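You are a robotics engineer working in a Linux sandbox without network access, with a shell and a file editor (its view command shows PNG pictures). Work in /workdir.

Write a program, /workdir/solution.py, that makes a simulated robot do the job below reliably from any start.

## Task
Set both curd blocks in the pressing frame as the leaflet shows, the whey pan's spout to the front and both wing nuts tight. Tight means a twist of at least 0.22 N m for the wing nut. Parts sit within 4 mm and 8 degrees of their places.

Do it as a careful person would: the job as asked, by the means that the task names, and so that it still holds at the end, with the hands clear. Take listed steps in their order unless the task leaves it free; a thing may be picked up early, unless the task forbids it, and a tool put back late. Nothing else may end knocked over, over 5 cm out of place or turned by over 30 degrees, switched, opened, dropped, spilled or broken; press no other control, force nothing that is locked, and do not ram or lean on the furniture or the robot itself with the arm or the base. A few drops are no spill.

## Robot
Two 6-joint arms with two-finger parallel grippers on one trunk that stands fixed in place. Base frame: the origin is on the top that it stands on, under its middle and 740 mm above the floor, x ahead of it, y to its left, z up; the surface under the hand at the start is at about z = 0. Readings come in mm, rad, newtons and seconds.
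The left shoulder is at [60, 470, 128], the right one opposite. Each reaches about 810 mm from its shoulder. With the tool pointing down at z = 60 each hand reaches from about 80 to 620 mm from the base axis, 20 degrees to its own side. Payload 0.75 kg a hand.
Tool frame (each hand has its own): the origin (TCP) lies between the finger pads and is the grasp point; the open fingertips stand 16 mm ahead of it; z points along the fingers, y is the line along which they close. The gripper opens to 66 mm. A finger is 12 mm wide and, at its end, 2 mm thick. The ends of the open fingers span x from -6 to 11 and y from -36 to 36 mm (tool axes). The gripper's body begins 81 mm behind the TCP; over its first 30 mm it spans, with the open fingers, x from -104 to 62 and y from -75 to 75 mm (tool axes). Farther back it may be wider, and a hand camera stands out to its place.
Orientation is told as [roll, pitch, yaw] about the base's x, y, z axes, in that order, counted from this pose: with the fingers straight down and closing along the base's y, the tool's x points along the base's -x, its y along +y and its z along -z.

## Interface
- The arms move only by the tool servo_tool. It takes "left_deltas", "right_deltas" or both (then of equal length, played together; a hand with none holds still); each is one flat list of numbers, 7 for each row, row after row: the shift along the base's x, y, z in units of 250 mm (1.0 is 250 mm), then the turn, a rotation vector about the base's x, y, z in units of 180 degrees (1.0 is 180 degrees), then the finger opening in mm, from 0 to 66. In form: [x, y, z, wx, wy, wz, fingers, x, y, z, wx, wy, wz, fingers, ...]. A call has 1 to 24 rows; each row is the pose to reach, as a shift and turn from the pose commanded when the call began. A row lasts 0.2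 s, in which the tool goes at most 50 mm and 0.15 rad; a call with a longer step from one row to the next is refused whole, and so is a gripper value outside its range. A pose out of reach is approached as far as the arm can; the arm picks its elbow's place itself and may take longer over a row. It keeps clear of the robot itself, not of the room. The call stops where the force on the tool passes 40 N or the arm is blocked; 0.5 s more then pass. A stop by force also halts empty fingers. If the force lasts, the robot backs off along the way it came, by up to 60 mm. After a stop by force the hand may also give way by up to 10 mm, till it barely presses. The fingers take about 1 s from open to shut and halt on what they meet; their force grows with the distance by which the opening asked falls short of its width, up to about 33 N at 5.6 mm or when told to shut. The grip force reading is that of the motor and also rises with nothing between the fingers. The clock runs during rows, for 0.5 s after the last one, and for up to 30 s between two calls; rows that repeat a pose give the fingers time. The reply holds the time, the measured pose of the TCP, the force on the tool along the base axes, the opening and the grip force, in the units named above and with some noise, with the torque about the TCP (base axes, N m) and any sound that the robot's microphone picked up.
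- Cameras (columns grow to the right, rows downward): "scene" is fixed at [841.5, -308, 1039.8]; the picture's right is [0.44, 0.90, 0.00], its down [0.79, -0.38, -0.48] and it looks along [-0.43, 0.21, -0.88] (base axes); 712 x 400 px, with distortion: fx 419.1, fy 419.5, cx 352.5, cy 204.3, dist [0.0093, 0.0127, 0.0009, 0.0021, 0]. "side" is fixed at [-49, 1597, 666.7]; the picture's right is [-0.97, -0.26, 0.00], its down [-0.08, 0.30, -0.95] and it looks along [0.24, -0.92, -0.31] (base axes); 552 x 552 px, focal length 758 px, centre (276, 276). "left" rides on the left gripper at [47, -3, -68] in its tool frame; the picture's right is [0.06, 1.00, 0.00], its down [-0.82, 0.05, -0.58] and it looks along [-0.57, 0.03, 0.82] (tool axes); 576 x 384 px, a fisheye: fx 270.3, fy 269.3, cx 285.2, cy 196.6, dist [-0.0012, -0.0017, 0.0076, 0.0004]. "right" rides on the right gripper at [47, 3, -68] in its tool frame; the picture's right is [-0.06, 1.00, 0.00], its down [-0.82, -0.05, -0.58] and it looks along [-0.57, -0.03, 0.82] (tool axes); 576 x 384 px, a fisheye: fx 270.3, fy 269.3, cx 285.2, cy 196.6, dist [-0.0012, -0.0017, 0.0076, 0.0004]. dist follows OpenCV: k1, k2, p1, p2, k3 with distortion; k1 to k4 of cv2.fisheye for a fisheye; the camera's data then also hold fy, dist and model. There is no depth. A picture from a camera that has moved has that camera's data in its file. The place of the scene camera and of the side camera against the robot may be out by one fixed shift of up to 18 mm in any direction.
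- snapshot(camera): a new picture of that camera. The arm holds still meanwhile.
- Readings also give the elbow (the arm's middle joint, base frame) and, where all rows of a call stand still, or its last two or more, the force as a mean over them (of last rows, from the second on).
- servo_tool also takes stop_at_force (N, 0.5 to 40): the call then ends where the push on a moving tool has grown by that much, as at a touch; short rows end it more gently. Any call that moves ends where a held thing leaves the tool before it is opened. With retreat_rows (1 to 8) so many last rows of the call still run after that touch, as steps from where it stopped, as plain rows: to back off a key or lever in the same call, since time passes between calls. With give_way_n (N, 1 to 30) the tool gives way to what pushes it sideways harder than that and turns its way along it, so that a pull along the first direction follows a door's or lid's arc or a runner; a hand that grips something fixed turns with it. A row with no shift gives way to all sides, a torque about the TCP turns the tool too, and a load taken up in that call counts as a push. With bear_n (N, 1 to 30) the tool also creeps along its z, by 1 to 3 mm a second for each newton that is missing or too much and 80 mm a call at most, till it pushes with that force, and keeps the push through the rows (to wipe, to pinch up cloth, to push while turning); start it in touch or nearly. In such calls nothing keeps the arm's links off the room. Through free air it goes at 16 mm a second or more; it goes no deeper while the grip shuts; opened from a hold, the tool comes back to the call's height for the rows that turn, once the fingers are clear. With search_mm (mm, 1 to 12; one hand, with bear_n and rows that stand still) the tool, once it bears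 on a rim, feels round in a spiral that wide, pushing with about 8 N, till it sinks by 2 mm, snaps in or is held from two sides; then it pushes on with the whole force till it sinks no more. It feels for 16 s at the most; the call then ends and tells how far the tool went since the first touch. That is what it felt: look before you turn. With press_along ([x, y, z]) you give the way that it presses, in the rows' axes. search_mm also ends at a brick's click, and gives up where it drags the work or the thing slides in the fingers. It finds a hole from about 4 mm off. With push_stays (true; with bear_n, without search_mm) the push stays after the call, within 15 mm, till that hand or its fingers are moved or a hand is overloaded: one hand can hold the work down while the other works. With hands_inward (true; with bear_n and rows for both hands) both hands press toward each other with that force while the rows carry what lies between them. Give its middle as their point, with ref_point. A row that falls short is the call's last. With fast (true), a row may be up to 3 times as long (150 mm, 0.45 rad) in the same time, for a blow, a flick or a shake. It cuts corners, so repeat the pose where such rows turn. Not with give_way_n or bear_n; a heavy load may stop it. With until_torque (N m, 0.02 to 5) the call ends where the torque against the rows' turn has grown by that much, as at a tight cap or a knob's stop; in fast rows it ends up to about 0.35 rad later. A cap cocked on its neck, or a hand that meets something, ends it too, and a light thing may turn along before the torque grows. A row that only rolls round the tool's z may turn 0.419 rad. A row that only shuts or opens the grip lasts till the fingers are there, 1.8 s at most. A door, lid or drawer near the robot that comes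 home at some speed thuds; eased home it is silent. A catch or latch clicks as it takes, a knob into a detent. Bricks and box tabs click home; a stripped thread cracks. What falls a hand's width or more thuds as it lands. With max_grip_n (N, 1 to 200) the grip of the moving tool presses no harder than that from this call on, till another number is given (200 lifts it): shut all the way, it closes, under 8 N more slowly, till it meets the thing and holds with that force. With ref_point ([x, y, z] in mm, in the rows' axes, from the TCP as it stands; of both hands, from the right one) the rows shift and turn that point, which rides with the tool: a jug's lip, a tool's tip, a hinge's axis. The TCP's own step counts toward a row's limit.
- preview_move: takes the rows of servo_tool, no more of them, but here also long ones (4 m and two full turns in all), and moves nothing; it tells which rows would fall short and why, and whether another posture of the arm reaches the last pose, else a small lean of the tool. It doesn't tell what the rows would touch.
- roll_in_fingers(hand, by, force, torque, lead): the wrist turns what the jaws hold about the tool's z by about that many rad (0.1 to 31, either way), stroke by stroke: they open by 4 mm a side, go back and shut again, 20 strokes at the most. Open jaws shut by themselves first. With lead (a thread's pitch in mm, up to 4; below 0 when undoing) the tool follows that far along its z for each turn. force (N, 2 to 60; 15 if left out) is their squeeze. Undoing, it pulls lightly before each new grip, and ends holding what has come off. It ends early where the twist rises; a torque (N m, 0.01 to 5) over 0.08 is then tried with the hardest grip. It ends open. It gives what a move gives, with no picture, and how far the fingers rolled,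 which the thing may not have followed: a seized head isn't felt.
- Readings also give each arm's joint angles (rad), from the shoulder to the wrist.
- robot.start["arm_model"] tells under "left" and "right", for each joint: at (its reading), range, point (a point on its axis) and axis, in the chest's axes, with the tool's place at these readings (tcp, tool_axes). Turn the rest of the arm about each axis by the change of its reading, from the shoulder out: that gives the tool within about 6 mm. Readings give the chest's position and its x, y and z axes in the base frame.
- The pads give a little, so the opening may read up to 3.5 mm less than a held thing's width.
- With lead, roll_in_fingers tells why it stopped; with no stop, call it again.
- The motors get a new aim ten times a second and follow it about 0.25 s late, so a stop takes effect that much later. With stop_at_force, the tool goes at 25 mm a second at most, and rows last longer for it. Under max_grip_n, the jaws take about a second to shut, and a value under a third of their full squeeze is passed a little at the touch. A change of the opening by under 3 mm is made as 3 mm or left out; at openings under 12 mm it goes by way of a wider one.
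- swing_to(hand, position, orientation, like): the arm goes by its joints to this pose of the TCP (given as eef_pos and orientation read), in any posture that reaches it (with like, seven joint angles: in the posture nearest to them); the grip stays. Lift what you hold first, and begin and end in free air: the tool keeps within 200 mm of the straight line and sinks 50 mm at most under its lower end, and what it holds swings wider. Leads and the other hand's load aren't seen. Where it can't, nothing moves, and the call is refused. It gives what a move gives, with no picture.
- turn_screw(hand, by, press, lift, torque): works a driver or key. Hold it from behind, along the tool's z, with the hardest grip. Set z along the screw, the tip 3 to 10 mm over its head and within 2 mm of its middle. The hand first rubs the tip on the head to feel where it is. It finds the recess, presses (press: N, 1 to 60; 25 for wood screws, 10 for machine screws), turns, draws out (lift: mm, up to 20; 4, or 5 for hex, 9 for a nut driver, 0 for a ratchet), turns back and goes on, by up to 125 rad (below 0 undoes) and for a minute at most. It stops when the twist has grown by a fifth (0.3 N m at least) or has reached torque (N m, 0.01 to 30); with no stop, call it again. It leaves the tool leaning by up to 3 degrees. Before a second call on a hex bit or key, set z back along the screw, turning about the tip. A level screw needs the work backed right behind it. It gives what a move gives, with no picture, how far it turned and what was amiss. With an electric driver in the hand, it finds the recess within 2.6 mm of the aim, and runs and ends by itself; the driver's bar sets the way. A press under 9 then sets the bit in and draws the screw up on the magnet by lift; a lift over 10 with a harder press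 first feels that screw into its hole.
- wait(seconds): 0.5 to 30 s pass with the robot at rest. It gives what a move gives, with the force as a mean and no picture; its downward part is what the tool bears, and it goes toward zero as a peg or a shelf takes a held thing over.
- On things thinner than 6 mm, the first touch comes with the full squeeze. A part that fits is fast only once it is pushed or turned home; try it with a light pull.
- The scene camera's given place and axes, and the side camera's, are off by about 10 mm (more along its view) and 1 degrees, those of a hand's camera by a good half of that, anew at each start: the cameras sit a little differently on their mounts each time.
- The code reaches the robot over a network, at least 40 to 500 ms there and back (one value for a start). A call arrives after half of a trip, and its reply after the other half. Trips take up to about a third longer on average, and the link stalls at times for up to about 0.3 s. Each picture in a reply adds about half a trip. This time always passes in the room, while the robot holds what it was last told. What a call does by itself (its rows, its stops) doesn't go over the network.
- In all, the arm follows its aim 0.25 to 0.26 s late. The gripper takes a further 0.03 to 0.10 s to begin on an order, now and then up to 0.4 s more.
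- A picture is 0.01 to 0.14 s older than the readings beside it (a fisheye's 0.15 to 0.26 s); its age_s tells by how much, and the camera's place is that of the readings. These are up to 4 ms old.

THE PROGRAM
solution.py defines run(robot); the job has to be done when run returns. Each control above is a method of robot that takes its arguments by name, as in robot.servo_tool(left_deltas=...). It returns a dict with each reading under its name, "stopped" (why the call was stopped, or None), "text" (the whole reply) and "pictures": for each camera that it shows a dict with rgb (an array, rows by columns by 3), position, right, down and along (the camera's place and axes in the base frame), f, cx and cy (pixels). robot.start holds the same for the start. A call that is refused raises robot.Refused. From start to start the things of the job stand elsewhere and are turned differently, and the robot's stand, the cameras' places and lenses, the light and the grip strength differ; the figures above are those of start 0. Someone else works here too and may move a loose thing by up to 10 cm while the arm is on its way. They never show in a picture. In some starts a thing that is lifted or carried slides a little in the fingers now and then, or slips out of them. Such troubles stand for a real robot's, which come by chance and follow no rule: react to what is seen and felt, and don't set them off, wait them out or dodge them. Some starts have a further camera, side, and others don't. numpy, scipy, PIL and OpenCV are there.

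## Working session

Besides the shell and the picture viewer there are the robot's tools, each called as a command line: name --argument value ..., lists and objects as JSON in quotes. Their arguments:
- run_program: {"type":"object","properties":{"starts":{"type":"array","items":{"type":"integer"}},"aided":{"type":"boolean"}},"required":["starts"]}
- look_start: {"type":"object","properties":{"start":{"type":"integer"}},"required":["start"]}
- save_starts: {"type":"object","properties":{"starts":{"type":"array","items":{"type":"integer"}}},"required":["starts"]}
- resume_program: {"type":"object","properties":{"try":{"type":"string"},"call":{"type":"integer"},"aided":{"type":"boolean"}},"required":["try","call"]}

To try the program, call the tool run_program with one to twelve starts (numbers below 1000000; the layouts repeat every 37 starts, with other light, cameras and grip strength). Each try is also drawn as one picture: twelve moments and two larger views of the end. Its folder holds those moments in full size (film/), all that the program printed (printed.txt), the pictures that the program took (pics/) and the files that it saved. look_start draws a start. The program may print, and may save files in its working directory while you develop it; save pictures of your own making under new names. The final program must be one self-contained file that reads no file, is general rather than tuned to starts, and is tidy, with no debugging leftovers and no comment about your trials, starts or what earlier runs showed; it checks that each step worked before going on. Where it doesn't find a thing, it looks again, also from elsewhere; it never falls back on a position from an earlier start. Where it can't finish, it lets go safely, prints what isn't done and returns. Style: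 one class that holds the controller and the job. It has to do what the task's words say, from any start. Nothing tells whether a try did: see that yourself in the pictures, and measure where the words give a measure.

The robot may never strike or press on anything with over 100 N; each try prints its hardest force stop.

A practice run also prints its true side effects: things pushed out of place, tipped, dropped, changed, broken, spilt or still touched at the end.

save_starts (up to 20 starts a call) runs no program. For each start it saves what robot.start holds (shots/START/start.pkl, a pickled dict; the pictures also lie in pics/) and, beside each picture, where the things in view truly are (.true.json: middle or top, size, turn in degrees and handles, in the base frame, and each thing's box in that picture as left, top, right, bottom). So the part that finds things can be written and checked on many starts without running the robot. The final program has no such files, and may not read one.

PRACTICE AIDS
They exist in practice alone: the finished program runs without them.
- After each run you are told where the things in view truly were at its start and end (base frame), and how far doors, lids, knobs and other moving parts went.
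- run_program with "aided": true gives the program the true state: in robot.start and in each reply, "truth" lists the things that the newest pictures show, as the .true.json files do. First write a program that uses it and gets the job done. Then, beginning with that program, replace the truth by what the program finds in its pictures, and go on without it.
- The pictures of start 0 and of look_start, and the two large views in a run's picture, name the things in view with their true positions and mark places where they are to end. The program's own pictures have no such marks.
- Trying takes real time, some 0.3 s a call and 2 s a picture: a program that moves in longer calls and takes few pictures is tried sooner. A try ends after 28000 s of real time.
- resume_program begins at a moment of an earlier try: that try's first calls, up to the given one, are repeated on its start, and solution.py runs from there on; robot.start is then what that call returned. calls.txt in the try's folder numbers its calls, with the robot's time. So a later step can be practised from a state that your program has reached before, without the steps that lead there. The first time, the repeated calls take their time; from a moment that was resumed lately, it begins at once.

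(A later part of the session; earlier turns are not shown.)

```bash
cd /workdir; sed -n 1,300p src/3_sight.py
```

```text
# ---------------------------------------------------------------- the controller

JOINT_ERROR = np.array([0.02, 0.01, 0.01, 0.05, 0.04, 0.05])
JOINT_SLACK = np.array([0.0015, 0.0015, 0.0015, 0.004, 0.004, 0.004])
MOUNT_ERROR = np.array([3.5, 3.5, 6, 0.008, 0.008, 0.008])
ROW_UNITS = np.array([250, 250, 250, np.pi, np.pi, np.pi])

# Where a hand looks round from: azimuth and radius from its shoulder, and roll.
OUTLOOKS = ((0.45, 330, 0), (-0.2, 300, 0), (0.5, 170, 0), (1.3, 280, 0), (0.9, 360, 0))
MORE_OUTLOOKS = ((1.9, 170, 0), (0.65, 400, 0.6), (0.1, 400, -0.5), (-0.6, 190, 0),
                 (1.1, 170, -0.5))
TALLEST_PART = 68.0

# To count as found, the large things must show this share of their outline, with so many points
# on it, and so much of that must fit.
PROOF = {'frame': (0.45, 60, 0.72), 'leaflet': (0.5, 55, 0.86)}
PACES = (12, 36, 14)
APPROACH = 30.0
RELAY_COST, LEAN_COST = 1.5, 25.0

# Where a part is offered to its seat, one try after another, in units of its play.
OFFERS = 0.8 * np.array([(0, 0), (0, 0), (1, 0), (-1, 0), (0, 1), (0, -1)])

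# The bar's holes catch on the studs; it is jiggled so far to each side while it rests there.
JIGGLE = 4.5

# A nut is turned by its wings, with the fingers half open like a fork. They turn freely by
# FORK_PLAY from square across the wings, and the wrist turns up to STROKE_END either way.
FORK_OPENING, FORK_PLAY, STROKE_END = 28.0, 0.75, 2.3
FORK = shift(z=24) @ turn(Z_AXIS, ACROSS) @ DOWNWARD
PITCH = 1.5
TIGHT_TWIST = 0.5


class Slipped(Exception):
    """The held thing has left the fingers."""


class Stuck(Exception):
    """The job cannot go on."""


class CurdPress:
    """Sees, plans, moves the arms and does the job."""

    def __init__(self, robot):
        self.robot = robot
        blocks = (slice(first, first + 6) for first in itertools.count(0, 6))
        self.things = [Record(kind=kind, shape=form, block=next(blocks), base=None, parent=None,
                              trust=-1, fallen=False, tight=False, votes=0, failures=[])
                       for kind, form in SHAPES.items() for _ in range(form.count)]
        self.frame, self.leaflet, self.pan = self.things[:3]
        self.installed = []
        self.arms = [Record(kind='arm', side=side, offset=next(blocks), slack=next(blocks),
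                            camera=Record(kind='camera', block=next(blocks)), joints=None,
                            table_colour=None, fingers=FULL_OPENING, load=None, calibrated=False,
                            adrift=True)
                     for side in SHOULDERS]
        size = next(blocks).start
        self.state, self.doubt = np.zeros(size), np.zeros((size, size))
        self.take_readings(robot.start)
        for arm in self.arms:
            picture = robot.start['pictures'][arm.side]
            height, width = picture['rgb'].shape[:2]
            cells = np.stack(np.mgrid[:height:CELL, :width:CELL][::-1], -1) + (CELL - 1) / 2
            arm.rays = pixel_rays(picture, cells).reshape(-1, 3)
            arm.lit = np.linalg.norm(cells - (width / 2, height / 2), axis=2) < IMAGE_CIRCLE
            arm.mount = inverse(arm.reading) @ camera_frame(picture)
            axes = np.kron(np.eye(2), arm.mount[:3, :3])
            self.admit(arm.camera, arm.mount, arm, axes * MOUNT_ERROR)
            self.doubt[arm.offset, arm.offset] = np.diag(JOINT_ERROR ** 2)
            self.doubt[arm.slack, arm.slack] = np.diag(JOINT_SLACK ** 2)
            arm.aim, arm.leads = arm.reading, LEADS.copy()
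            arm.lead_doubt = LEAD_DOUBT[:, None] ** 2 * np.eye(2)

    # ------------------------------------------------------------ the estimate

    def take_readings(self, reply):
        for arm in self.arms:
            joints = np.delete(reply[arm.side + '_joint angles'], 2) * JOINT_SIGNS[arm.side]
            if arm.joints is not None:
                self.loosen_arm(arm, np.abs(joints - arm.joints).sum())
            rotation = Rotation.from_euler('xyz', reply[arm.side + '_orientation']).as_matrix()
            arm.reading = pose(reply[arm.side + '_eef_pos'], rotation) @ DOWNWARD
            arm.joints, arm.opening = joints, reply[arm.side + '_grip_width']
            arm.force = np.array(reply[arm.side + '_wrist_force'])
            arm.torque = np.array(reply[arm.side + '_torque'])

    def loosen_arm(self, arm, travel):
        """The play of the joints is forgotten as the arm moves."""
        kept = np.exp(-travel)
        self.state[arm.slack] *= kept
        self.doubt[arm.slack] *= kept
        self.doubt[:, arm.slack] *= kept
        self.doubt[arm.slack, arm.slack] += np.diag(JOINT_SLACK ** 2 * (1 - kept ** 2))

    def loosen_waist(self, arm):
        """Allows for an error of the arm's first joint, which would turn all that it has seen."""
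        way = np.zeros(len(self.state))
        way[arm.offset.start] = JOINT_ERROR[0]
        for thing in self.known():
            lever = self.pose_of(thing)[:3, 3] - SHOULDERS[arm.side]
            way[thing.block] = np.r_[np.cross(Z_AXIS, lever), Z_AXIS] * JOINT_ERROR[0]
        self.doubt += np.outer(way, way)

    def admit(self, thing, base, parent, spread):
        """Starts the estimate of a thing anew, at the pose base in its parent's axes."""
        thing.base, thing.parent = base, parent
        self.state[thing.block] = self.doubt[thing.block] = self.doubt[:, thing.block] = 0
        self.loosen(thing, spread)

    def loosen(self, thing, spread):
        """Adds doubt: six standard deviations, or a matrix with one likely change a column."""
        spread = np.diag(spread) if np.ndim(spread) == 1 else spread
        self.doubt[thing.block, thing.block] += spread @ spread.T

    def drift(self, thing, distance, angle):
        """Allows that the thing has slid and turned by about so much on what it rests on."""
        turns = thing.shape.period or toppled(thing.base)
        self.loosen(thing, (distance, distance, 0, 0, 0, angle if turns else 0))

    def hand_over(self, thing, parent):
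        """From now on the thing rides with another parent; what is known of it is kept."""
        motion = self.influence(thing) - self.influence(parent)
        thing.base = inverse(self.pose_of(parent)) @ self.pose_of(thing)
        thing.parent, self.state[thing.block] = parent, 0
        change = np.eye(len(self.state))
        change[thing.block] = np.linalg.solve(self.influence(thing)[:, thing.block], motion)
        self.doubt = change @ self.doubt @ change.T

    def known(self):
        return [thing for thing in self.things if thing.base is not None]

    def joint_errors(self, arm):
        return self.state[arm.offset] + self.state[arm.slack]

    def pose_of(self, item):
        """The true pose of a tool, a camera or a thing."""
        if item is None:
            return np.eye(4)
        if item.kind == 'arm':
            rest = inverse(chain(item.side, item.joints)[-1]) @ item.reading
            return chain(item.side, item.joints + self.joint_errors(item))[-1] @ rest
        return self.pose_of(item.parent) @ self.local_pose(item)

    def local_pose(self, thing):
        return nudged(thing.base, self.state[thing.block])

    def influence(self, item):
        """How each number of the state moves the item, as (motion at the origin, turn)."""
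        result = np.zeros((6, len(self.state)))
        if item is not None and item.kind == 'arm':
            frames = chain(item.side, item.joints + self.joint_errors(item))
            result[:, item.offset] = result[:, item.slack] = joint_twists(frames)
        elif item is not None:
            result, parent = self.influence(item.parent), self.pose_of(item.parent)
            block = np.kron(np.eye(2), parent[:3, :3])
            origin = carry(parent, self.local_pose(item)[:3, 3])
            block[:3, 3:] = cross_matrix(origin) @ block[3:, 3:]
            result[:, item.block] = block
        return result

    def other(self, arm):
        return self.arms[arm is self.arms[0]]

    def posture(self, arm):
        """The true joint angles."""
        return solve_joints(arm.side, arm.reading) + self.joint_errors(arm)

    def bodies(self, arm, without=None):
        """All that stands around this arm, as (shape, pose): the things, then the robot."""
        other = self.other(arm)
        links = chain(other.side, self.posture(other))
        return ([(thing.shape, self.pose_of(thing))
                 for thing in self.known() if thing is not without]
                + [(FINGERS[side], links[6] @ shift(y=side * other.opening / 2)) for side in SIDES]
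                + [(PALM, links[6]), (LIMB, links[3]), (LIMB, links[1] @ shift(z=300)),
                   (FIXTURES, np.eye(4))])

    # ------------------------------------------------------------ sight

    def take_picture(self, arm):
        picture = self.robot.snapshot(camera=arm.side)['pictures'][arm.side]
        self.loosen_arm(arm, 0.03)
        if arm.load and arm.load.kind == 'curd':
            arm.load.shape = squeezed_curd(arm.opening)
        shot = Record(arm=arm, lens=picture, image=picture['rgb'].astype(np.float32))
        self.mask_fingers(shot)
        features = colour_features(picture['rgb'])
        bare = self.free_cells(shot, 0)[0]
        if bare.sum() > 400 or arm.table_colour is None:
            arm.table_colour = np.median(features[CELL // 2::CELL, CELL // 2::CELL][bare], 0)
        shot.likely = likelihoods(features - arm.table_colour)
        shot.grey = unit(np.exp([arm.table_colour[1] + 0.1, 0, arm.table_colour[2] + 0.11]))
        return shot

    def cell_owners(self, shot, bodies):
        camera = self.pose_of(shot.arm.camera)
        owner = cast(camera[:3, 3], shot.arm.rays @ camera[:3, :3].T, bodies)[1]
        return owner.reshape(shot.arm.lit.shape)

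    def free_cells(self, shot, height, without=None):
        """Which cells of the picture look onto the table past all that is known, and for each
        cell the place and the distance at which it meets this height."""
        taken = (self.cell_owners(shot, self.bodies(shot.arm, without)) >= 0).astype(np.uint8)
        camera = self.pose_of(shot.arm.camera)
        rays = (shot.arm.rays @ camera[:3, :3].T).reshape(*taken.shape, 3)
        depth = (camera[2, 3] - height) / np.maximum(-rays[..., 2], 1e-3)
        spots = camera[:2, 3] + rays[..., :2] * depth[..., None]
        return shot.open & (cv2.dilate(taken, np.ones((3, 3))) == 0) & on_table(spots), spots, depth

    def mask_fingers(self, shot):
        tool, half = self.pose_of(shot.arm), shot.arm.opening / 2
        fingers = [(FINGERS[side], tool @ shift(y=side * half)) for side in SIDES]
        free = (self.cell_owners(shot, fingers) < 0) & shot.arm.lit
        shot.open = cv2.erode(free.astype(np.uint8), np.ones((3, 3)), borderValue=0) > 0

    def trace(self, shot, item, samples):
        """An outline in the picture from rows of point, tangent and outward direction."""
        view = inverse(self.pose_of(shot.arm.camera)) @ self.pose_of(item)
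        points = samples[:, :3]
        pixels, along, out = (project(shot.lens, carry(view, points + 0.1 * way))
                              for way in (0, samples[:, 3:6], samples[:, 6:9]))
        normals = unit(along - pixels)[:, ::-1] * (1, -1)
        normals *= np.sign(((out - pixels) * normals).sum(1))[:, None]
        return Record(item=item, points=points, pixels=pixels, normals=normals,
                      inner=samples[:, 9].astype(int), outer=np.full(len(points), TABLE))

    @staticmethod
    def select(outline, keep):
        for name in ('points', 'pixels', 'normals', 'inner', 'outer'):
            setattr(outline, name, getattr(outline, name)[keep])

    def finger_outline(self, shot):
        rows = []
        for side, (first, last, outward, count) in itertools.product(SIDES, FINGER_EDGES):
            along = unit(np.subtract(last, first))
            out = unit(np.cross(along, np.subtract(first, shot.arm.mount[:3, 3]))) * outward
            for point in np.linspace(first, last, count + 2)[1:-1] + (0, shot.arm.opening / 2, 0):
                rows.append(np.r_[np.r_[point, along, out] * np.tile((1, side, 1), 3), BLACK])
        return self.trace(shot, shot.arm, np.array(rows))

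    def outlines(self, shot, items):
        """The outlines that the items should show, each point with the materials beside it."""
        if not items or items[0] is shot.arm:
            return [self.finger_outline(shot) for _ in items]
        camera, result = self.pose_of(shot.arm.camera), []
        for thing in items:
            eye = carry(inverse(self.pose_of(thing)), camera[:3, 3])
            spacing = max(np.linalg.norm(eye - thing.shape.middle), 70) * 4 / shot.lens['f']
            pieces = [(silhouette(solid, eye, spacing), solid.material)
                      for solid in thing.shape.solids if solid.material != OTHER]
            samples = np.vstack([np.c_[piece, np.full(len(piece), material)]
                                 for piece, material in pieces])
            outline = self.trace(shot, thing, samples[samples[:, 2] < thing.shape.distinct])
            seen = in_view(shot, outline.pixels)
            outline.share = seen.sum() / max(len(seen), 1)
            self.select(outline, seen)
            result.append(outline)
        where = np.vstack([o.pixels[:, None] + o.normals[:, None] * [[-2.2], [-.8], [.8], [2.2]]
                           for o in result])
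        rays = pixel_rays(shot.lens, where).reshape(-1, 3) @ camera[:3, :3].T
        cuts = np.cumsum([len(outline.points) for outline in result])[:-1]
        materials, owners = (np.split(a.reshape(-1, 4), cuts)
                             for a in cast(camera[:3, 3], rays, self.bodies(shot.arm)))
        numbers = [id(thing) for thing in self.known()]
        for outline, material, owner in zip(result, materials, owners):
            outline.outer = material[:, 3]
            self.select(outline, (owner[:, 1] == numbers.index(id(outline.item)))
                        & (material[:, 0] == outline.inner) & (material[:, 1] == outline.inner)
                        & (material[:, 2] == outline.outer) & (outline.outer != outline.inner)
                        & ~np.isin([outline.inner, outline.outer], (WHITE, CREAM)).all(0))
        return [outline for outline in result if len(outline.points) >= 6]

    def linearise(self, shot, outline):
        """The outline's pixels now, how they change with a relative twist, and its distances."""
        camera = self.pose_of(shot.arm.camera)
        world = carry(self.pose_of(outline.item), outline.points)
        local = carry(inverse(camera), world)
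        pixels = project(shot.lens, local)
        slopes = (project(shot.lens, local[:, None] + 0.01 * camera[:3, :3]) - pixels[:, None])
        slopes = slopes.transpose(0, 2, 1) * 100
        slopes = np.concatenate([slopes, np.cross(world[:, None], slopes)], 2)
        return pixels, slopes, np.linalg.norm(local, axis=1)

    def sweep(self, shot, outlines, doubt):
        """Tries a grid along the three widest directions of doubt and moves the estimate to the
        best fit. Gives the doubt that is left and that fit, or None if there is no need."""
        camera = self.influence(shot.arm.camera)
        slopes = np.vstack([self.linearise(shot, o)[1] @ (self.influence(o.item) - camera)
                            for o in outlines])
        columns = [np.concatenate([getattr(outline, name) for outline in outlines])
                   for name in ('pixels', 'normals', 'inner', 'outer')]
        pick = np.nonzero((columns[2] != SHINY) & (columns[3] != SHINY))[0]
        if len(pick) < 10:
            return None
        pick = pick[::len(pick) // 140 + 1]
        pixels, normals, inner, outer = (column[pick] for column in columns)
        slopes = slopes[pick].reshape(-1, len(self.state))
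        variances, modes = np.linalg.eigh(slopes @ doubt @ slopes.T)
```

```bash
cd /workdir; sed -n 301,561p src/3_sight.py; cat src/4_motion.py
```

```text
        peaks = np.linalg.norm(modes.reshape(len(pixels), 2, -1), axis=1).max(0)
        widths = np.sqrt(np.maximum(variances, 0)) * peaks
        top = np.argsort(-widths)[:3]
        if widths[top[0]] < 2.5:
            return None
        steps = np.maximum(widths[top] * 0.28, 3.5)
        counts = np.rint(2.8 * widths[top] / steps)
        grid = np.array(list(itertools.product(*(np.arange(-n, n + 1) for n in counts)))) * steps
        grid = grid[np.linalg.norm(grid / (widths[top] + 0.1), axis=1) < 3.5]
        moved = (grid @ (modes[:, top] / peaks[top]).T).reshape(len(grid), -1, 2) + pixels
        score = 0
        for side in SIDES:
            where = moved + side * normals * (2.5 if side < 0 else 0.5 * steps[0] + 1)
            score = score + side * contrast(shot, outer, inner, where) / 4
        if outlines[0].item is not shot.arm:
            score = score * in_view(shot, moved)
        score = score.mean(1)
        best = np.argmax(score * (1 - 0.01 * ((grid / (widths[top] + 0.1)) ** 2).sum(1)))
        rows = (modes[:, top] * peaks[top]).T @ slopes
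        gain = doubt @ rows.T / (widths[top] ** 2 + (0.5 * steps) ** 2)
        self.state = self.state + gain @ grid[best] * (1 + (0.5 * steps / widths[top]).min() ** 2)
        return doubt - gain @ rows @ doubt, score[best]

    def solve(self, shot, outlines, prior, tolerance):
        """One step of the Kalman update from matched edges; gives the doubt that is left."""
        camera = self.influence(shot.arm.camera)
        information, pull = np.zeros_like(self.doubt), np.zeros_like(self.state)
        for outline in outlines:
            pixels, slopes, distances = self.linearise(shot, outline)
            miss = ((pixels - outline.found) * outline.normals).sum(1)
            across = (slopes * outline.normals[..., None]).sum(1)
            noise = np.hypot(0.6, 0.25 * shot.lens['f'] / distances)
            if outline.item is not shot.arm:
                noise = np.hypot(noise, outline.item.shape.ragged * across[:, 2])
            trust = np.clip((outline.score - 0.15) / 0.35, 0, 1)
            weight = trust / noise ** 2 / (1 + (miss / (noise * tolerance)) ** 2) ** 1.5
            weight[outline.inner == SHINY] *= 0.4
            sure = (outline.inner != SHINY) & (outline.outer != SHINY)
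            outline.count = sure.sum()
            outline.support = trust[sure & (np.abs(miss) < 2.2 * noise)].sum() / max(sure.sum(), 1)
            # A whole outline may be shifted or swollen a little by light and blur.
            rows = np.c_[across, outline.normals, noise]
            square, slope = rows.T @ (rows * weight[:, None]), rows.T @ (weight * miss)
            shared = square[:6, 6:] @ np.linalg.inv(square[6:, 6:] + np.diag((12., 12., 4.)))
            square, slope = square[:6, :6] - shared @ square[6:, :6], slope[:6] - shared @ slope[6:]
            motion = self.influence(outline.item) - camera
            information += motion.T @ square @ motion
            pull += motion.T @ (square @ motion @ (self.state - prior) - slope)
        doubt = np.linalg.solve(np.eye(len(prior)) + self.doubt @ information, self.doubt)
        self.state = prior + doubt @ pull
        return (doubt + doubt.T) / 2

    def fit(self, shot, items, least=0.4):
        """Fits the items to the picture, and keeps what those with enough support tell.
        Gives their outlines, each with its support."""
        prior, doubt = self.state.copy(), self.doubt
        outlines = self.outlines(shot, items)
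        for _ in range(5):
            swept = self.sweep(shot, outlines, doubt) if outlines else None
            if swept is None:
                break
            doubt, outlines = swept[0], self.outlines(shot, items)
        for reach in (6, 3, 2):
            if reach < 6:
                outlines = self.outlines(shot, items)
            for outline in outlines:
                match_edges(shot, outline, reach)
            for tolerance in (reach * 0.8, reach * 0.6):
                self.solve(shot, outlines, prior, tolerance)
        self.solve(shot, outlines, prior, 1.2)
        self.doubt = self.solve(shot, [o for o in outlines if o.support >= least], prior, 1.2)
        return outlines

    def sway(self, thing):
        """The ways in which a thing may have moved, one a column: by 1 mm, or tipping by as much.
        A thing that is held tips most easily about the fingers' pads."""
        frame = self.local_pose(thing)
        axes, pivot = frame[:3, :3].T * 0.025, carry(frame, thing.shape.middle)
        if thing.parent is not None and thing.parent.kind == 'arm':
            across = np.cross(Y_AXIS, frame[:3, 2])
            axes, pivot = [0.02 * Y_AXIS, 0.008 * across, 0.015 * frame[:3, 2]], PAD_MIDDLE
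        spins = [np.r_[np.cross(axis, frame[:3, 3] - pivot), axis]
                 for axis in axes[:3 if thing.shape.period else 2]]
        return np.c_[np.eye(6)[:, :3], np.transpose(spins)]

    def fit_best(self, shot, cases, judge, enough):
        """Fits all things for each case, a handicap and a function that prepares the estimate,
        until judge() finds a fit good enough. Keeps the best."""
        best, before = None, (self.state, self.doubt, [thing.base for thing in self.things])

        def restore(state, doubt, bases):
            self.state, self.doubt = state.copy(), doubt.copy()
            for thing, base in zip(self.things, bases):
                thing.base = base

        for handicap, prepare in cases:
            restore(*before)
            prepare()
            parts = [thing for thing in self.known() if thing is not self.leaflet]
            shot.seen = {id(outline.item): outline for outline in self.fit(shot, parts)}
            score = judge() - handicap
            if best is None or score > best[0]:
                best = score, shot.seen, self.state, self.doubt, [t.base for t in self.things]
            if score > enough:
                break
        shot.seen = best[1]
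        restore(*best[2:])

    def look(self, arm, watched=None, elsewhere=None):
        """Takes a picture and updates the estimate; shot.seen tells how well each thing fits.
        A watched thing may have been jolted, or, if the fit is much better, lie at the pose
        elsewhere. Otherwise, where nothing fits, the arm may be other than believed."""
        shot = self.take_picture(arm)
        for thing in self.known():
            if thing.kind in HANDLING:
                self.drift(thing, 0.1, 0.001)

        def jolt():
            if elsewhere is not None:
                self.admit(watched, elsewhere, watched.parent, np.zeros(6))
            self.loosen(watched, 4 * self.sway(watched))

        def unsettle():
            self.doubt[arm.offset, arm.offset] += np.diag(JOINT_ERROR / 2) ** 2

        def agreement():
            supports = [o.support for o in shot.seen.values() if o.count > 12 and o.item.trust > 0]
            return np.mean(supports) if len(supports) > 1 else 1.0

        if watched:
            cases = [(0, tuple), (0.15 if elsewhere is None else 0.3, jolt)]
            self.fit_best(shot, cases, lambda: self.support(shot, watched, 0.45), 0.92)
        else:
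            self.fit_best(shot, [(0, tuple), (0.25, unsettle)], agreement, 0.5)
        for outline in shot.seen.values():
            thing = outline.item
            if thing.parent is None and outline.count > 12:
                if outline.support > 0.75:
                    thing.trust = min(thing.trust + 1, 3)
                elif outline.support < 0.5 and outline.share > 0.4:
                    thing.trust = max(thing.trust - (2 if outline.share > 0.8 else 1), 0)
        if self.pan.parent is None and self.support(shot, self.pan) > 0.45:
            self.check_spout(shot)
        return shot

    def check_spout(self, shot):
        """Counts votes on which side of the pan shows its spout, and turns its model to suit."""
        pan, camera = self.pan, self.pose_of(shot.arm.camera)
        marks = np.array([(side * x, y, 2) for side in SIDES for x in (58, 64, 70) for y in (-4, 4)])
        points = carry(self.pose_of(pan), marks)
        pixels = project(shot.lens, carry(inverse(camera), points))
        clear = cast(camera[:3, 3], unit(points - camera[:3, 3]), self.bodies(shot.arm, pan))[1] < 0
        votes = -np.sign(marks[:, 0]) * contrast(shot, STEEL, TABLE, pixels)
        pan.votes += votes[clear & in_view(shot, pixels)].sum()
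        if pan.votes < -3:
            pan.base, pan.votes = pan.base @ turn(Z_AXIS, np.pi), -pan.votes

    def shows_curd(self, shot, seat):
        """Whether a curd's top shows at this pose in a mould, brighter than the wall behind it."""
        view = inverse(self.pose_of(shot.arm.camera)) @ seat
        x, y, _ = -inverse(view)[:3, 3]
        angles = np.arctan2(y, x) + np.linspace(-1, 1, 9)
        way = np.c_[np.cos(angles), np.sin(angles), 0 * angles]
        pixels = project(shot.lens, carry(view, np.array([10 * way + (0, 0, 46),
                                                          27 * way + (0, 0, 52)])))
        column, row = pixels[:, in_view(shot, pixels).all(0)].T.astype(int)
        light = np.log(shot.image[row, column].sum(2) + 1)
        return len(light) > 2 and np.median(light[:, 0] - light[:, 1]) > 0.1

    def calibrate_fingers(self, shot):
        """Finds where the camera sits on the hand from where the fingers show."""
        outlines = self.fit(shot, [shot.arm], 0.5)
        self.mask_fingers(shot)
        return outlines[0].support >= 0.5

    def blobs(self, shot, thing):
        """Patches of the thing's material that no other thing explains, as points on the table."""
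        form = thing.shape
        own = shot.likely[form.solids[0].material]
        rivals = shot.likely[[TABLE, OTHER]].sum(0) + 0.15 * shot.likely[WOOD:SHINY].sum(0)
        chance = own / (own + rivals)
        chance = cv2.resize(chance, shot.open.shape[::-1], interpolation=cv2.INTER_AREA)
        free, spots, depth = self.free_cells(shot, form.solids[0].middle[2], thing)
        free &= (chance > 0.4) & (depth < 560 + form.size)
        count, labels = cv2.connectedComponents(free.astype(np.uint8))
        areas = np.bincount(labels.ravel(), ((depth * CELL / shot.lens['f']) ** 2).ravel())
        return [spots[labels == label] for label in np.argsort(-areas)
                if label and 0.15 < areas[label] / form.size ** 2 < 14][:6]

    @staticmethod
    def guesses(thing, spots, rest):
        """Poses in which the thing could lie on a patch, toppled by the angle rest."""
        form, centred = thing.shape, shift(*-thing.shape.middle[:2])
        if rest:
            yaws, centred = np.arange(12 if rest < 3 else 1) * np.pi / 6, resting(thing.kind, rest)
        elif thing.kind == 'leaflet':
            foot = spots[:, 0] < np.percentile(spots[:, 0], 3) + 40
            yaws, spots = [-0.2, 0, 0.2], spots[foot] + (76, 0)
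        elif form.size < 50 or not form.period:
            yaws = np.arange(0, form.period or 0.1, np.pi / 6)
        else:
            axis = np.linalg.eigh(np.cov(spots.T))[1][:, 0]
            yaws = np.arctan2(axis[1], axis[0]) + np.arange(0, form.period, np.pi / 2)
        return [shift(*spots.mean(0)) @ turn(Z_AXIS, yaw) @ centred for yaw in yaws]

    @staticmethod
    def ambiguous(thing):
        """Whether a wrong pose may fit the thing nearly as well as the right one: it may have
        toppled, or most of its outline runs along its length."""
        return thing.fallen or thing.kind == 'bar'

    def try_patch(self, shot, thing, spots):
        """Takes the thing to lie on the patch if its outline fits there better than before."""
        state, doubt, before = self.state.copy(), self.doubt.copy(), (thing.base, thing.parent)
        width, starts = max(0.25 * thing.shape.size, 0.5 * spots.std(0).max()), []

        def suppose(guess):
            self.state, self.doubt = state.copy(), doubt.copy()
            self.admit(thing, guess, None, (0, 0, 0.1, 0.002, 0.002, 0))
            self.drift(thing, width, 0.15)

        for rest in [0, *(TOPPLING[thing.kind].rests if thing.fallen else ())]:
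            ranking = []
            for guess in self.guesses(thing, spots, rest):
                suppose(guess)
                outlines = self.outlines(shot, [thing])
                swept = self.sweep(shot, outlines, self.doubt) if outlines else None
                if swept is not None and swept[1] > 0.2:
                    ranking.append((swept[1], self.pose_of(thing)))
            starts += [guess for _, guess in sorted(ranking, key=lambda entry: -entry[0])[:3]]
        best, (share, count, least) = None, PROOF.get(thing.kind, (0.7, 12, 0.72))
        least = max(least, self.support(shot, thing) + (0.04 if self.ambiguous(thing) else 0.15))
        for guess in starts:
            suppose(guess)
            for outline in self.fit(shot, [thing]):
                if (outline.share > share and outline.count > count and outline.support > least
                        and on_table(self.pose_of(thing)[:2, 3])):
                    best, least = (outline, self.state, self.doubt, guess), outline.support
        if best is None:
            self.state, self.doubt, (thing.base, thing.parent) = state, doubt, before
            return False
        shot.seen[id(thing)], self.state, self.doubt, thing.base = best
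        thing.trust, thing.votes = 2 if thing is self.leaflet else 1, 0
        return True

    @staticmethod
    def support(shot, thing, unseen=0.0):
        """What share of the thing's outline the picture bears out."""
        return shot.seen[id(thing)].support if id(thing) in shot.seen else unseen

    def discover(self, shot):
        """Seeks in the picture the things whose places are not known or not confirmed."""
        tried = set()
        for thing in sorted(self.things, key=lambda thing: thing.trust):
            doubted = thing.trust < 2 and self.support(shot, thing) < 0.7
            if self.ambiguous(thing) and thing.parent is None and id(thing) in shot.seen:
                doubted = self.support(shot, thing) < 0.95
            if doubted and (thing.kind, thing.fallen) not in tried:
                patches = self.blobs(shot, thing)
                if not any(self.try_patch(shot, thing, spots) for spots in patches):
                    tried.add((thing.kind, thing.fallen))
    # ------------------------------------------------------------ motion

    def command(self, arm, aims, opening, **options):
        """Sends poses of the tool, one a row, and keeps track of what the motors are aimed at.
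        Gives the reason if the move was stopped."""
        arm.fingers = opening
        for first in range(0, len(aims), 24):
            rows = [np.r_[difference(aim, arm.aim) / ROW_UNITS, opening]
                    for aim in aims[first:first + 24]]
            reply = self.robot.servo_tool(
                **{arm.side + '_deltas': np.concatenate(rows).tolist()}, **options)
            self.take_readings(reply)
            arm.aim = aims[first + len(rows) - 1]
            if 'now the measured' in reply['text']:
                arm.aim = arm.reading
            stopped = reply['stopped'] or 'out of reach' in reply['text'] and 'out of reach'
            arm.adrift = arm.adrift or bool(stopped)
            if arm.load and opening == 0 and (arm.opening < arm.least_width
                                              or 'left the tool' in reply['text']):
                raise Slipped
            if stopped:
                return stopped
        return None

    def relax(self, arm):
        """Aims the motors where their joints rest without pulling against their friction.
        After a stop their aim is not known, and only a move to a given pose settles it."""
        joints = solve_joints(arm.side, arm.reading)
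        joints += (joint_loads(arm.side, joints) * arm.leads)[:, 0]
        joints = np.clip(joints, *JOINT_RANGE.T)
        aim = chain(arm.side, joints)[6]
        if not arm.adrift:
            self.command(arm, [aim], arm.fingers)
            return
        angles = Rotation.from_matrix((aim @ DOWNWARD)[:3, :3]).as_euler('xyz')
        try:
            self.take_readings(self.robot.swing_to(
                hand=arm.side, position=aim[:3, 3].tolist(), orientation=angles.tolist(),
                like=np.insert(joints * JOINT_SIGNS[arm.side], 2, 0).tolist()))
            arm.aim, arm.adrift = aim, False
        except self.robot.Refused:
            pass

    def follow(self, arm, postures, hold=1, touching=False, **options):
        """Plays true postures, one a row, with each motor's aim leading by its joint's friction."""
        if arm.adrift:
            self.relax(arm)
        targets = [posture - self.joint_errors(arm) for posture in postures]
        targets = [solve_joints(arm.side, arm.reading)] + targets + targets[-1:] * hold
        lead, aims = solve_joints(arm.side, arm.aim) - targets[0], [arm.aim]
        for before, after in zip(targets, targets[1:]):
            sag, friction = (joint_loads(arm.side, after) * arm.leads).T
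            lead = np.clip(lead + 20 * (after - before), sag - friction, sag + friction)
            for target in [before] * (len(aims) == 1) + [after]:
                aims += steps_between(aims[-1], chain(arm.side, target + lead)[6], 48, 0.145)
        stopped = self.command(arm, aims[1:], arm.fingers, **options)
        if not stopped and not touching:
            way = (lead - sag) / friction
            self.learn_leads(arm, np.where(np.abs(way) > 0.9, np.sign(way), 0))
        return stopped

    @staticmethod
    def learn_leads(arm, ways):
        """Corrects the sag and friction of the joints that were last turning, by their ways.
        A lead far beyond them shows that the motors are not aimed as believed."""
        reached = solve_joints(arm.side, arm.reading)
        leads, factors = solve_joints(arm.side, arm.aim) - reached, joint_loads(arm.side, reached)
        sag, friction = (factors * arm.leads).T
        arm.adrift = np.any(np.abs(leads - sag) > friction + 0.018)
        for joint in np.nonzero(ways)[0]:
            row = factors[joint] * (1, ways[joint])
            doubt = arm.lead_doubt[joint] + np.diag(0.1 * LEAD_DOUBT[joint]) ** 2
            spread = row @ doubt @ row + LEAD_SCATTER[joint] ** 2
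            bound = 3 * np.sqrt(spread)
            surprise = np.clip(leads[joint] - row @ arm.leads[joint], -bound, bound)
            arm.leads[joint] += doubt @ row * surprise / spread
            arm.leads[joint, 1] = max(arm.leads[joint, 1], 0.3 * LEADS[joint, 1])
            arm.lead_doubt[joint] = doubt - np.outer(doubt @ row, doubt @ row) / spread

    @staticmethod
    def paced(side, postures, pace):
        """Postures a row apart along a path, starting and ending gently; pace is in mm a row."""
        postures = np.vstack([np.linspace(a, b, int(np.abs(b - a).max() / 0.1) + 1, False)
                              for a, b in zip(postures, postures[1:])] + [postures[-1]])
        tools = [chain(side, posture)[-1] for posture in postures]
        steps = np.array([difference(b, a) for a, b in zip(tools, tools[1:])])
        rows = np.maximum(np.linalg.norm(steps[:, :3], axis=1) / pace,
                          np.linalg.norm(steps[:, 3:], axis=1) / 0.11)
        rows = np.r_[0, np.cumsum(rows + 1e-6)]
        count = int(rows[-1]) + (3 if rows[-1] > 1 else 1)
        speeds = np.minimum(np.minimum(np.arange(count) + 1, count - np.arange(count)), 3)
        marks = np.cumsum(speeds) / speeds.sum() * rows[-1]
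        return np.array([np.interp(marks, rows, angles) for angles in postures.T]).T

    def travel(self, arm, *legs, **options):
        """Moves along legs of (postures, pace), slowing down between them."""
        rows = [self.posture(arm)]
        for postures, pace in legs:
            if len(postures):
                rows += list(self.paced(arm.side, [rows[-1], *postures], pace))
        return self.follow(arm, rows[1:], **options) if rows[1:] else None

    def glide(self, arm, goal, pace=12, **options):
        """Moves the tool to a pose along a straight line."""
        tools = steps_between(self.pose_of(arm), goal, 15, 0.08)
        return self.travel(arm, ([solve_joints(arm.side, tool) for tool in tools], pace), **options)

    def roll(self, arm, angle, opening, step=0.39, **options):
        """Sets the fingers, then turns the last joint alone to this angle, by step a row."""
        change = angle - solve_joints(arm.side, arm.aim)[5]
        count = int(abs(change) / step) + 1
        aims = [arm.aim @ turn(Z_AXIS, change * k / count) for k in range(count + 1)]
        size = min(int(3.1 / step), 24)
        for first in range(0, count + 1, size):
            if self.command(arm, aims[first:first + size], opening, **options):
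                return True
        return False

    def set_fingers(self, arm, opening, **options):
        return self.command(arm, [arm.aim] * 2, opening, **options)

    @staticmethod
    def outlook(arm, azimuth, radius, roll, tilt=-0.2):
        """A pose of the tool over the table, with the azimuth counted toward the other arm."""
        inward = 1 if arm.side == 'right' else -1
        return (shift(*SHOULDERS[arm.side][:2]) @ turn(Z_AXIS, inward * azimuth)
                @ shift(radius, 0, 290) @ turn(Z_AXIS, inward * roll) @ turn(Y_AXIS, -tilt)
                @ DOWNWARD)
```

```bash
cd /workdir; cat src/5_plan.py src/7_nuts.py src/8_job.py src/9_run.py
```

```text
    # ------------------------------------------------------------ planning

    @staticmethod
    def room(side, posture, opening, around, enough, load=None, floor=0.0, factor=1.0):
        """How far the arm, and the points of its load, stay from the obstacles, the floor and the
        zone round its own foot. The distance from the floor counts so many times."""
        links = chain(side, posture)
        fingers = carry(links[6], finger_points(opening))
        palm = carry(links[6], PALM_SKIN)
        groups = [(fingers if load is None else np.vstack([fingers, carry(links[6], load)]), 0),
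                  (palm, 6), (carry(links[3], FOREARM_SKIN), 20)]
        enough = min(enough, solid_distance(NO_GO[side], np.vstack([fingers, palm])).min())
        for points, allowance in groups:
            enough = min(enough, factor * (points[:, 2].min() - floor - allowance))
            enough = clearance(points, around, enough + allowance) - allowance
        return enough

    def load_points(self, arm):
        return arm.load and carry(self.local_pose(arm.load), SKINS[arm.load.kind])

    def route(self, arm, goal, last_opening=None):
        """A free way to a posture: out of the tight spot, across above the loose things, and in.
        Gives these three legs. The fingers may have another opening on the last."""
        around, load = obstacles(self.bodies(arm, arm.load)), self.load_points(arm)
        first_opening = max(arm.opening, arm.fingers)

        def room(posture, enough, floor=TALLEST_PART, opening=first_opening):
            return self.room(arm.side, posture, opening, around, enough, load, floor)

        def free(first, last, margin):
            part, sweep = 0.0, np.abs(last - first) @ (700, 700, 500, 250, 250, 130) + 1
            while part < 1:
                gap = room(first + (last - first) * part, margin + 50)
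                if gap < margin:
                    return False
                part += (gap - margin + min(margin, 14)) / sweep
            return True

        def exits(posture, opening, margin):
            tool = chain(arm.side, posture)[6]
            need = min(0.7 * room(posture, 12, 0, opening) - 0.5, 7)
            inward = unit((SHOULDERS[arm.side] - tool[:3, 3]) * (1, 1, 0))

            def climb(steps, start, length):
                for up in range(0, 301, 15):
                    steps = steps + [nearest_posture(arm.side, shift(z=up) @ start)] * (up > 0)
                    if up and room(steps[-1], 8, 0, opening) < need:
                        return
                    if room(steps[-1], margin) >= margin:
                        yield length + up, steps
                    for way in (inward, -X_AXIS, X_AXIS) if not length and up in (0, 15, 60) else ():
                        row = [nearest_posture(arm.side, shift(*way * step + Z_AXIS * up) @ tool)
                               for step in range(20, 121, 20)]
                        if all(room(step, 8, 0, opening) >= max(need, 6) for step in row):
                            aside = climb(steps + row, chain(arm.side, row[-1])[6], up + 150)
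                            yield from itertools.islice(aside, 0, 9, 4)

            return climb([posture], tool, 0)

        for margin in (22, 12, 6):
            ends = [sorted(exits(*end, margin), key=lambda way: way[0]) for end in (
                (self.posture(arm), first_opening), (goal, last_opening or first_opening))]
            pairs = sorted(itertools.product(*(ways[:1] + ways[2::2] for ways in ends)),
                           key=lambda pair: pair[0][0] + pair[1][0])
            for (_, out), (_, back) in pairs:
                if free(out[-1], back[-1], margin):
                    return out[1:], back[-1:], back[-2::-1]
        return None

    def strain(self, arm, tool):
        """How awkward a pose of the tool is for the arm; infinite if it cannot be had."""
        joints = solve_joints(arm.side, tool) - self.joint_errors(arm)
        if not within_range(joints, 0.08):
            return np.inf
        return (2 * max(0.95 - joints[2], 0) + 3 * max(0.7 - joints[2], 0)
                + 2 * max(0.7 - joints[4], 0) + 0.3 * abs(joints[3]) + 0.04 * joints[5] ** 2)

    def stance(self, arm, thing, frame, grip, heights, around, limit):
        """The best turn of the thing, among those that look alike, for the hand to work at these
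        heights over its pose. Gives its cost and that turn, or None if it exceeds the limit."""
        options = []
        step = np.pi if toppled(frame) else thing.shape.period or np.pi / 12
        for angle in np.arange(0, 2 * np.pi - 0.01, step):
            tool = frame @ turn(Z_AXIS, angle) @ grip.tool
            options.append((self.strain(arm, shift(z=heights[-1]) @ tool), angle, tool))
        best = limit, None
        for cost, angle, tool in sorted(options, key=lambda option: option[0]):
            if cost >= best[0]:
                break
            gap = 14
            for height in heights:
                posture = solve_joints(arm.side, shift(z=height) @ tool)
                gap = self.room(arm.side, posture, grip.opening, around, gap, factor=4)
                if gap < 1.5 or cost + 0.012 * (14 - gap) ** 2 >= best[0]:
                    break
            else:
                best = cost + 0.012 * (14 - gap) ** 2, angle
        return best

    def surroundings(self, thing):
        return obstacles([(other.shape, self.pose_of(other)) for other in self.known()
                          if other is not thing] + [(FIXTURES, np.eye(4))])

    def plan_move(self, thing, source, seat, limit=5.0):
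        """The cheapest arm and grip that take the thing from a pose to a seat, or None.
        Those that have failed with this thing before cost more."""
        best, around, hover = None, self.surroundings(thing), seat.rims[0] + 15
        grips = (RIGHTING_GRIPS if toppled(source) else GRIPS)[thing.kind]
        for grip, arm in itertools.product(grips, self.arms):
            failed = [plan.grip is grip for plan in thing.failures if plan.arm is arm]
            base = grip.cost + min(0.2 * len(failed), 0.8) + 0.4 * sum(failed)
            target = self.seat_pose(seat)
            if seat.threaded:
                target = shift(z=-hover) @ reachable(arm.side, shift(z=hover) @ target, grip.tool)
                base += LEAN_COST * lean(target) if grip.axial else np.inf
            cost, start = self.stance(arm, thing, source, grip, (0, 15, APPROACH), around,
                                      limit - base)
            if start is not None:
                more, end = self.stance(arm, thing, target, grip, (seat.drop, hover), around,
                                        limit - base - cost)
                if end is not None:
                    limit = base + cost + more
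                    best = Record(thing=thing, arm=arm, grip=grip, start=start, end=end,
                                  seat=seat, cost=limit)
        return best

    def seat_pose(self, seat):
        return self.pose_of(seat.on) @ seat.place

    def free_seats(self, thing, rest=0.0):
        """Places on the table, well apart, where the thing could be put down, its top leaning
        away from the robot by the angle rest; the roomiest and handiest first."""
        around, places, seats = self.surroundings(thing), [], []
        yaws = (-0.8, 0.8) if rest else np.arange(0, thing.shape.period or 0.1, np.pi / 4)
        for x, y, yaw in itertools.product(range(110, 480, 30), range(-330, 331, 30), yaws):
            place = shift(x, y) @ turn(Z_AXIS, yaw) @ resting(thing.kind, rest)
            gap = clearance(carry(place, SKINS[thing.kind]), around, 55)
            if gap > 22:
                places.append((0.01 * np.hypot(x - 210, 0.7 * y) - 0.03 * gap, place))
        for _, place in sorted(places, key=lambda entry: entry[0]):
            if all(np.linalg.norm(difference(place, seat.place) * (1, 1, 1, 0, 0, 80)) > 55
                   for seat in seats):
                seats.append(Record(on=None, place=place, rims=[0], drop=0, play=8, threaded=False))
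                yield seats[-1]

    def plan_relay(self, thing, seat, limit, rest=0.0):
        """A move to a free place from which the thing can be taken on to its seat, or None."""
        best, kind = None, thing.kind
        for number, stop in enumerate(self.free_seats(thing, rest)):
            if rest:
                seat = Record(**vars(stop))
                seat.place = stop.place @ inverse(resting(kind, rest)) @ resting(kind, raised(rest))
            onward = Record(cost=0) if rest > 0 else self.plan_move(thing, stop.place, seat, limit)
            first = onward and self.plan_move(thing, self.pose_of(thing), stop, limit - onward.cost)
            if first:
                best, limit = first, first.cost + onward.cost
            if number > (5 if best else 25):
                break
        return best

    def plan(self, things, seat):
        """The next move toward having one of the things on the seat, or None. A toppled thing
        is stood up on the table, a quarter turn at a time, or first laid top toward the robot."""
        upright = [thing for thing in things if not toppled(self.pose_of(thing))]
        plans = [self.plan_move(thing, self.pose_of(thing), seat) for thing in upright]
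        best = min(filter(None, plans), key=lambda plan: plan.cost, default=None)
        if best and best.cost < RELAY_COST + 0.6:
            return best
        for thing in upright:
            relay = self.plan_relay(thing, seat, best.cost - RELAY_COST if best else 8.0)
            if relay:
                return relay
        for thing in things:
            angle = lean(self.pose_of(thing))
            if thing.kind in TOPPLING and toppled(self.pose_of(thing)):
                best = (best or self.plan_relay(thing, seat, 6.0, raised(angle))
                        or self.plan_relay(thing, seat, 8.0, -angle))
        return best

    def plan_clearing(self, things, seat):
        """A move that takes away the loose thing that crowds the things or the seat most."""
        def gap(other, frame):
            poses = [self.pose_of(thing) for thing in things if thing is not other]
            busy = obstacles([(things[0].shape, at) for at in poses + [self.seat_pose(seat)]])
            return clearance(carry(frame, SKINS[other.kind]), busy, 100)

        near = [other for other in self.known() if other.kind in HANDLING
                and other.parent is None and gap(other, self.pose_of(other)) < 80]
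        for other in sorted(near, key=lambda other: gap(other, self.pose_of(other))):
            for stop in itertools.islice(self.free_seats(other), 30):
                plan = gap(other, stop.place) > 90 and self.plan_move(
                    other, self.pose_of(other), stop)
                if plan:
                    return plan
        return None

    # ------------------------------------------------------------ the wing nuts

    def catch_thread(self, plan):
        """Turns the held nut onto its stud; True if it then withstands a light pull."""
        arm, nut, seat = plan.arm, plan.thing, plan.seat

        def screw(angle, drop, **options):
            stud, grip = self.seat_pose(seat), inverse(self.local_pose(nut))
            top = stud @ shift(z=drop) @ turn(Z_AXIS, heading(inverse(stud) @ self.pose_of(nut)))
            path = [nearest_posture(arm.side, top @ turn(Z_AXIS, -part * angle), grip)
                    for part in np.linspace(0, 1, 25)]
            return self.travel(arm, (path, 8), hold=2, touching=True, **options)

        start = arm.joints[5]
        if screw(STROKE_END - start, seat.drop - 0.5, until_torque=0.15):
            screw(start - arm.joints[5] - 0.3, 0)
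            return False
        pulled = nearest_posture(arm.side, shift(z=4.5) @ self.pose_of(nut),
                                 inverse(self.local_pose(nut)))
        self.glide(arm, chain(arm.side, pulled)[6], 3, hold=2, touching=True)
        self.loosen(nut, np.c_[self.sway(nut), (0, 0, 0, 0, 0, 0.15)])
        self.look(arm, nut)
        caught = self.off_seat(nut, seat)[1] < 1.5
        if caught:
            self.relax(arm)
        return caught

    def stroke(self, arm, step):
        """Turns the fork on by step a row; True if the nut is tight before the stroke's end."""
        tight = False
        if self.roll(arm, STROKE_END, FORK_OPENING, step, until_torque=0.12):
            for _ in range(14):
                self.roll(arm, solve_joints(arm.side, arm.aim)[5] + 0.03, FORK_OPENING)
                tight = -arm.torque @ arm.reading[:3, 2] > TIGHT_TWIST
                if tight:
                    break
            self.roll(arm, arm.joints[5] - 0.15, FORK_OPENING)
        self.set_fingers(arm, FULL_OPENING)
        return tight

    def tighten(self, nut):
        """Runs the nut down its stud, half a turn a stroke, until it is tight on the bar."""
        arm, stud = nut.arm, shift(0, np.sign(nut.base[1, 3]) * STUD_Y)

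        def follow_nut(turned):
            rest = self.local_pose(nut)
            place = stud @ shift(z=rest[2, 3] - PITCH * turned / (2 * np.pi))
            for doubt in (0.15, 0.6):
                self.admit(nut, place @ turn(Z_AXIS, heading(rest) - turned), self.frame,
                           (0.3, 0.3, 0.4, 0.003, 0.003, doubt))
                if self.support(self.look(arm), nut) > 0.65:
                    break
            return self.local_pose(nut)[2, 3] - BAR_TOP

        def goal(height=APPROACH):
            joints = nearest_posture(arm.side, shift(z=height) @ self.pose_of(nut) @ FORK)
            joints[5] = wrapped(joints[5] + STROKE_END - ACROSS, np.pi) - STROKE_END + ACROSS
            return chain(arm.side, joints)[6]

        self.park(self.other(arm))
        arm.fingers, nut.tight = FULL_OPENING, False
        if not any(self.go(arm, goal(), hold=2) for _ in range(3)):
            raise Stuck('a wing nut cannot be reached')
        gap = follow_nut(0)
        for _ in range(24):
            start = solve_joints(arm.side, goal(0))[5] - self.joint_errors(arm)[5]
            self.roll(arm, start, FULL_OPENING)
            self.settle(arm, lambda: goal(0), 1.5, 1.5, 3)
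            self.relax(arm)
            tight = self.stroke(arm, 0.39 if gap > 2.5 else 0.08)
            gap = follow_nut(max(arm.joints[5] - start - FORK_PLAY, 0))
            if tight and gap < 2:
                self.lift(arm, APPROACH)
                nut.tight = True
                return
        raise Stuck('a wing nut does not get tight')

    # ------------------------------------------------------------ the job

    def look_around(self, arm, outlook):
        self.park(self.other(arm))
        arm.fingers = FULL_OPENING
        if self.go(arm, self.outlook(arm, *outlook), hold=2):
            if not arm.calibrated:
                arm.calibrated = self.calibrate_fingers(self.take_picture(arm))
            self.discover(self.look(arm))

    def search(self, things):
        """Looks for those of the things that are missing: near where they were, then all round."""
        views = [(arm, outlook) for outlooks in (MORE_OUTLOOKS, OUTLOOKS) for arm in self.arms
                 for outlook in outlooks]
        for thing in things:
            if thing.trust == 0:
                views.sort(key=lambda view: np.linalg.norm(
                    carry(self.outlook(view[0], *view[1]), np.array([-90, 0, 270]))
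                    - self.pose_of(thing)[:3, 3]))
        for arm, outlook in views:
            if any(thing.trust < 1 for thing in things):
                self.look_around(arm, outlook)
        missing = [thing.kind for thing in things if thing.trust < 1 and thing is not self.leaflet]
        if missing:
            raise Stuck('not found: ' + ', '.join(missing))

    def survey(self):
        """Calibrates the hands and finds all things, first with one hand, then with the other."""
        left, right = self.arms
        for arm in self.arms:
            posture = solve_joints(arm.side, self.outlook(arm, *OUTLOOKS[0]))
            self.travel(arm, ([posture], PACES[1]), hold=2)
            arm.calibrated = self.calibrate_fingers(self.take_picture(arm))
        self.doubt[right.offset.start, right.offset.start] = 0
        for outlook in OUTLOOKS:
            self.look_around(right, outlook)
        self.loosen_waist(right)
        for outlook in OUTLOOKS[::-1]:
            self.look_around(left, outlook)
        self.search(self.things)
        frame = self.frame
        frame.base = frame.base @ turn(Z_AXIS, np.pi * round(heading(frame.base) / np.pi))

    def move(self, plan):
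        """Takes the thing to the plan's seat; True if it rests there."""
        arm, thing, seat = plan.arm, plan.thing, plan.seat
        try:
            if not self.take(plan):
                return (bool(thing.parent and seat.on)
                        and self.rests_in(arm, thing, seat, self.pose_of(thing)))
            for _ in range(3 if seat.threaded else 1):
                if seat.threaded:
                    tool = self.seat_pose(seat) @ inverse(self.local_pose(thing))
                    plan.end = solve_joints(arm.side, tool)[5] + STROKE_END
                if self.put(plan) and (not seat.threaded or self.catch_thread(plan)):
                    return self.release(arm, seat)
            self.put_aside(arm)
        except Slipped:
            if self.off_seat(thing, seat)[0] < seat.play + 3:
                return self.release(arm, seat)
            self.lose(thing)
            self.unload(arm, FULL_OPENING)
            self.lift(arm, APPROACH)
            self.discover(self.look(arm))
        return False

    def install(self, kind, on, place):
        """Gets a part of this kind into its seat, a place in the axes of the thing it rests on."""
        handling = HANDLING[kind]
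        seat = Record(on=on, place=place, rims=handling.rims, drop=handling.drop,
                      play=handling.play, threaded=kind == 'nut')
        loose = [thing for thing in self.things
                 if thing.kind == kind and not any(thing is done for done in self.installed)]
        for _ in range(14):
            self.search(loose)
            wanted = [thing for thing in loose if thing.parent] or loose
            plan = self.plan(wanted, seat) or self.plan_clearing(wanted, seat)
            if plan is None:
                raise Stuck(f'the {kind} cannot be reached')
            thing = plan.thing
            thing.arm = plan.arm
            if not self.move(plan):
                thing.failures.append(plan)
                thing.fallen = thing.fallen or thing.kind in TOPPLING and len(thing.failures) > 1
            elif plan.seat is seat:
                self.installed.append(thing)
                return thing
            else:
                thing.failures = []
        raise Stuck(f'the {kind} does not go into its seat')

    def assemble(self):
        """The leaflet's steps, in its order. The first nut is gone over again at the end, as the
        second may have drawn the bar down."""
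        pan = self.install('pan', self.frame, shift(z=20))
        guide = self.install('guide', pan, shift(z=4))
        moulds = [self.install('mould', guide, shift(y=y)) for y in (RING_Y, -RING_Y)]
        for mould in moulds:
            self.install('curd', mould, shift(z=4))
        followers = [self.install('follower', mould, shift(z=50)) for mould in moulds]
        springs = [self.install('spring', follower, shift(z=12)) for follower in followers]
        for spring in springs:
            self.install('pad', spring, shift(z=32))
        self.install('bar', self.frame, shift(z=SHOULDER_Z))
        for side in SIDES:
            self.tighten(self.install('nut', self.frame, shift(0, side * STUD_Y, STUD_TOP - 3)))
        self.tighten(self.installed[-2])

    def stand_back(self, arm):
        """Puts down what the hand still holds, at worst on what is under it, and parks the arm."""
        if arm.load:
            with contextlib.suppress(Stuck, Slipped):
                self.put_aside(arm)
        if arm.load:
            with contextlib.suppress(Slipped):
                drop = shift(z=-self.pose_of(arm.load)[2, 3])
                self.glide(arm, drop @ self.pose_of(arm), 4, stop_at_force=15)
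            self.unload(arm, FULL_OPENING)
        self.park(arm)

    def run(self):
        try:
            self.survey()
            self.assemble()
        except (Stuck, self.robot.Refused) as trouble:
            left = [thing.kind for thing in self.things[2:]
                    if not any(thing is done for done in self.installed)]
            print(f'Not done, as {trouble}. Not in place: {", ".join(left) or "nothing"}. '
                  f'Wing nuts not tight: {2 - sum(thing.tight for thing in self.things)}.')
        for arm in self.arms:
            with contextlib.suppress(self.robot.Refused):
                self.stand_back(arm)


def run(robot):
    CurdPress(robot).run()
```

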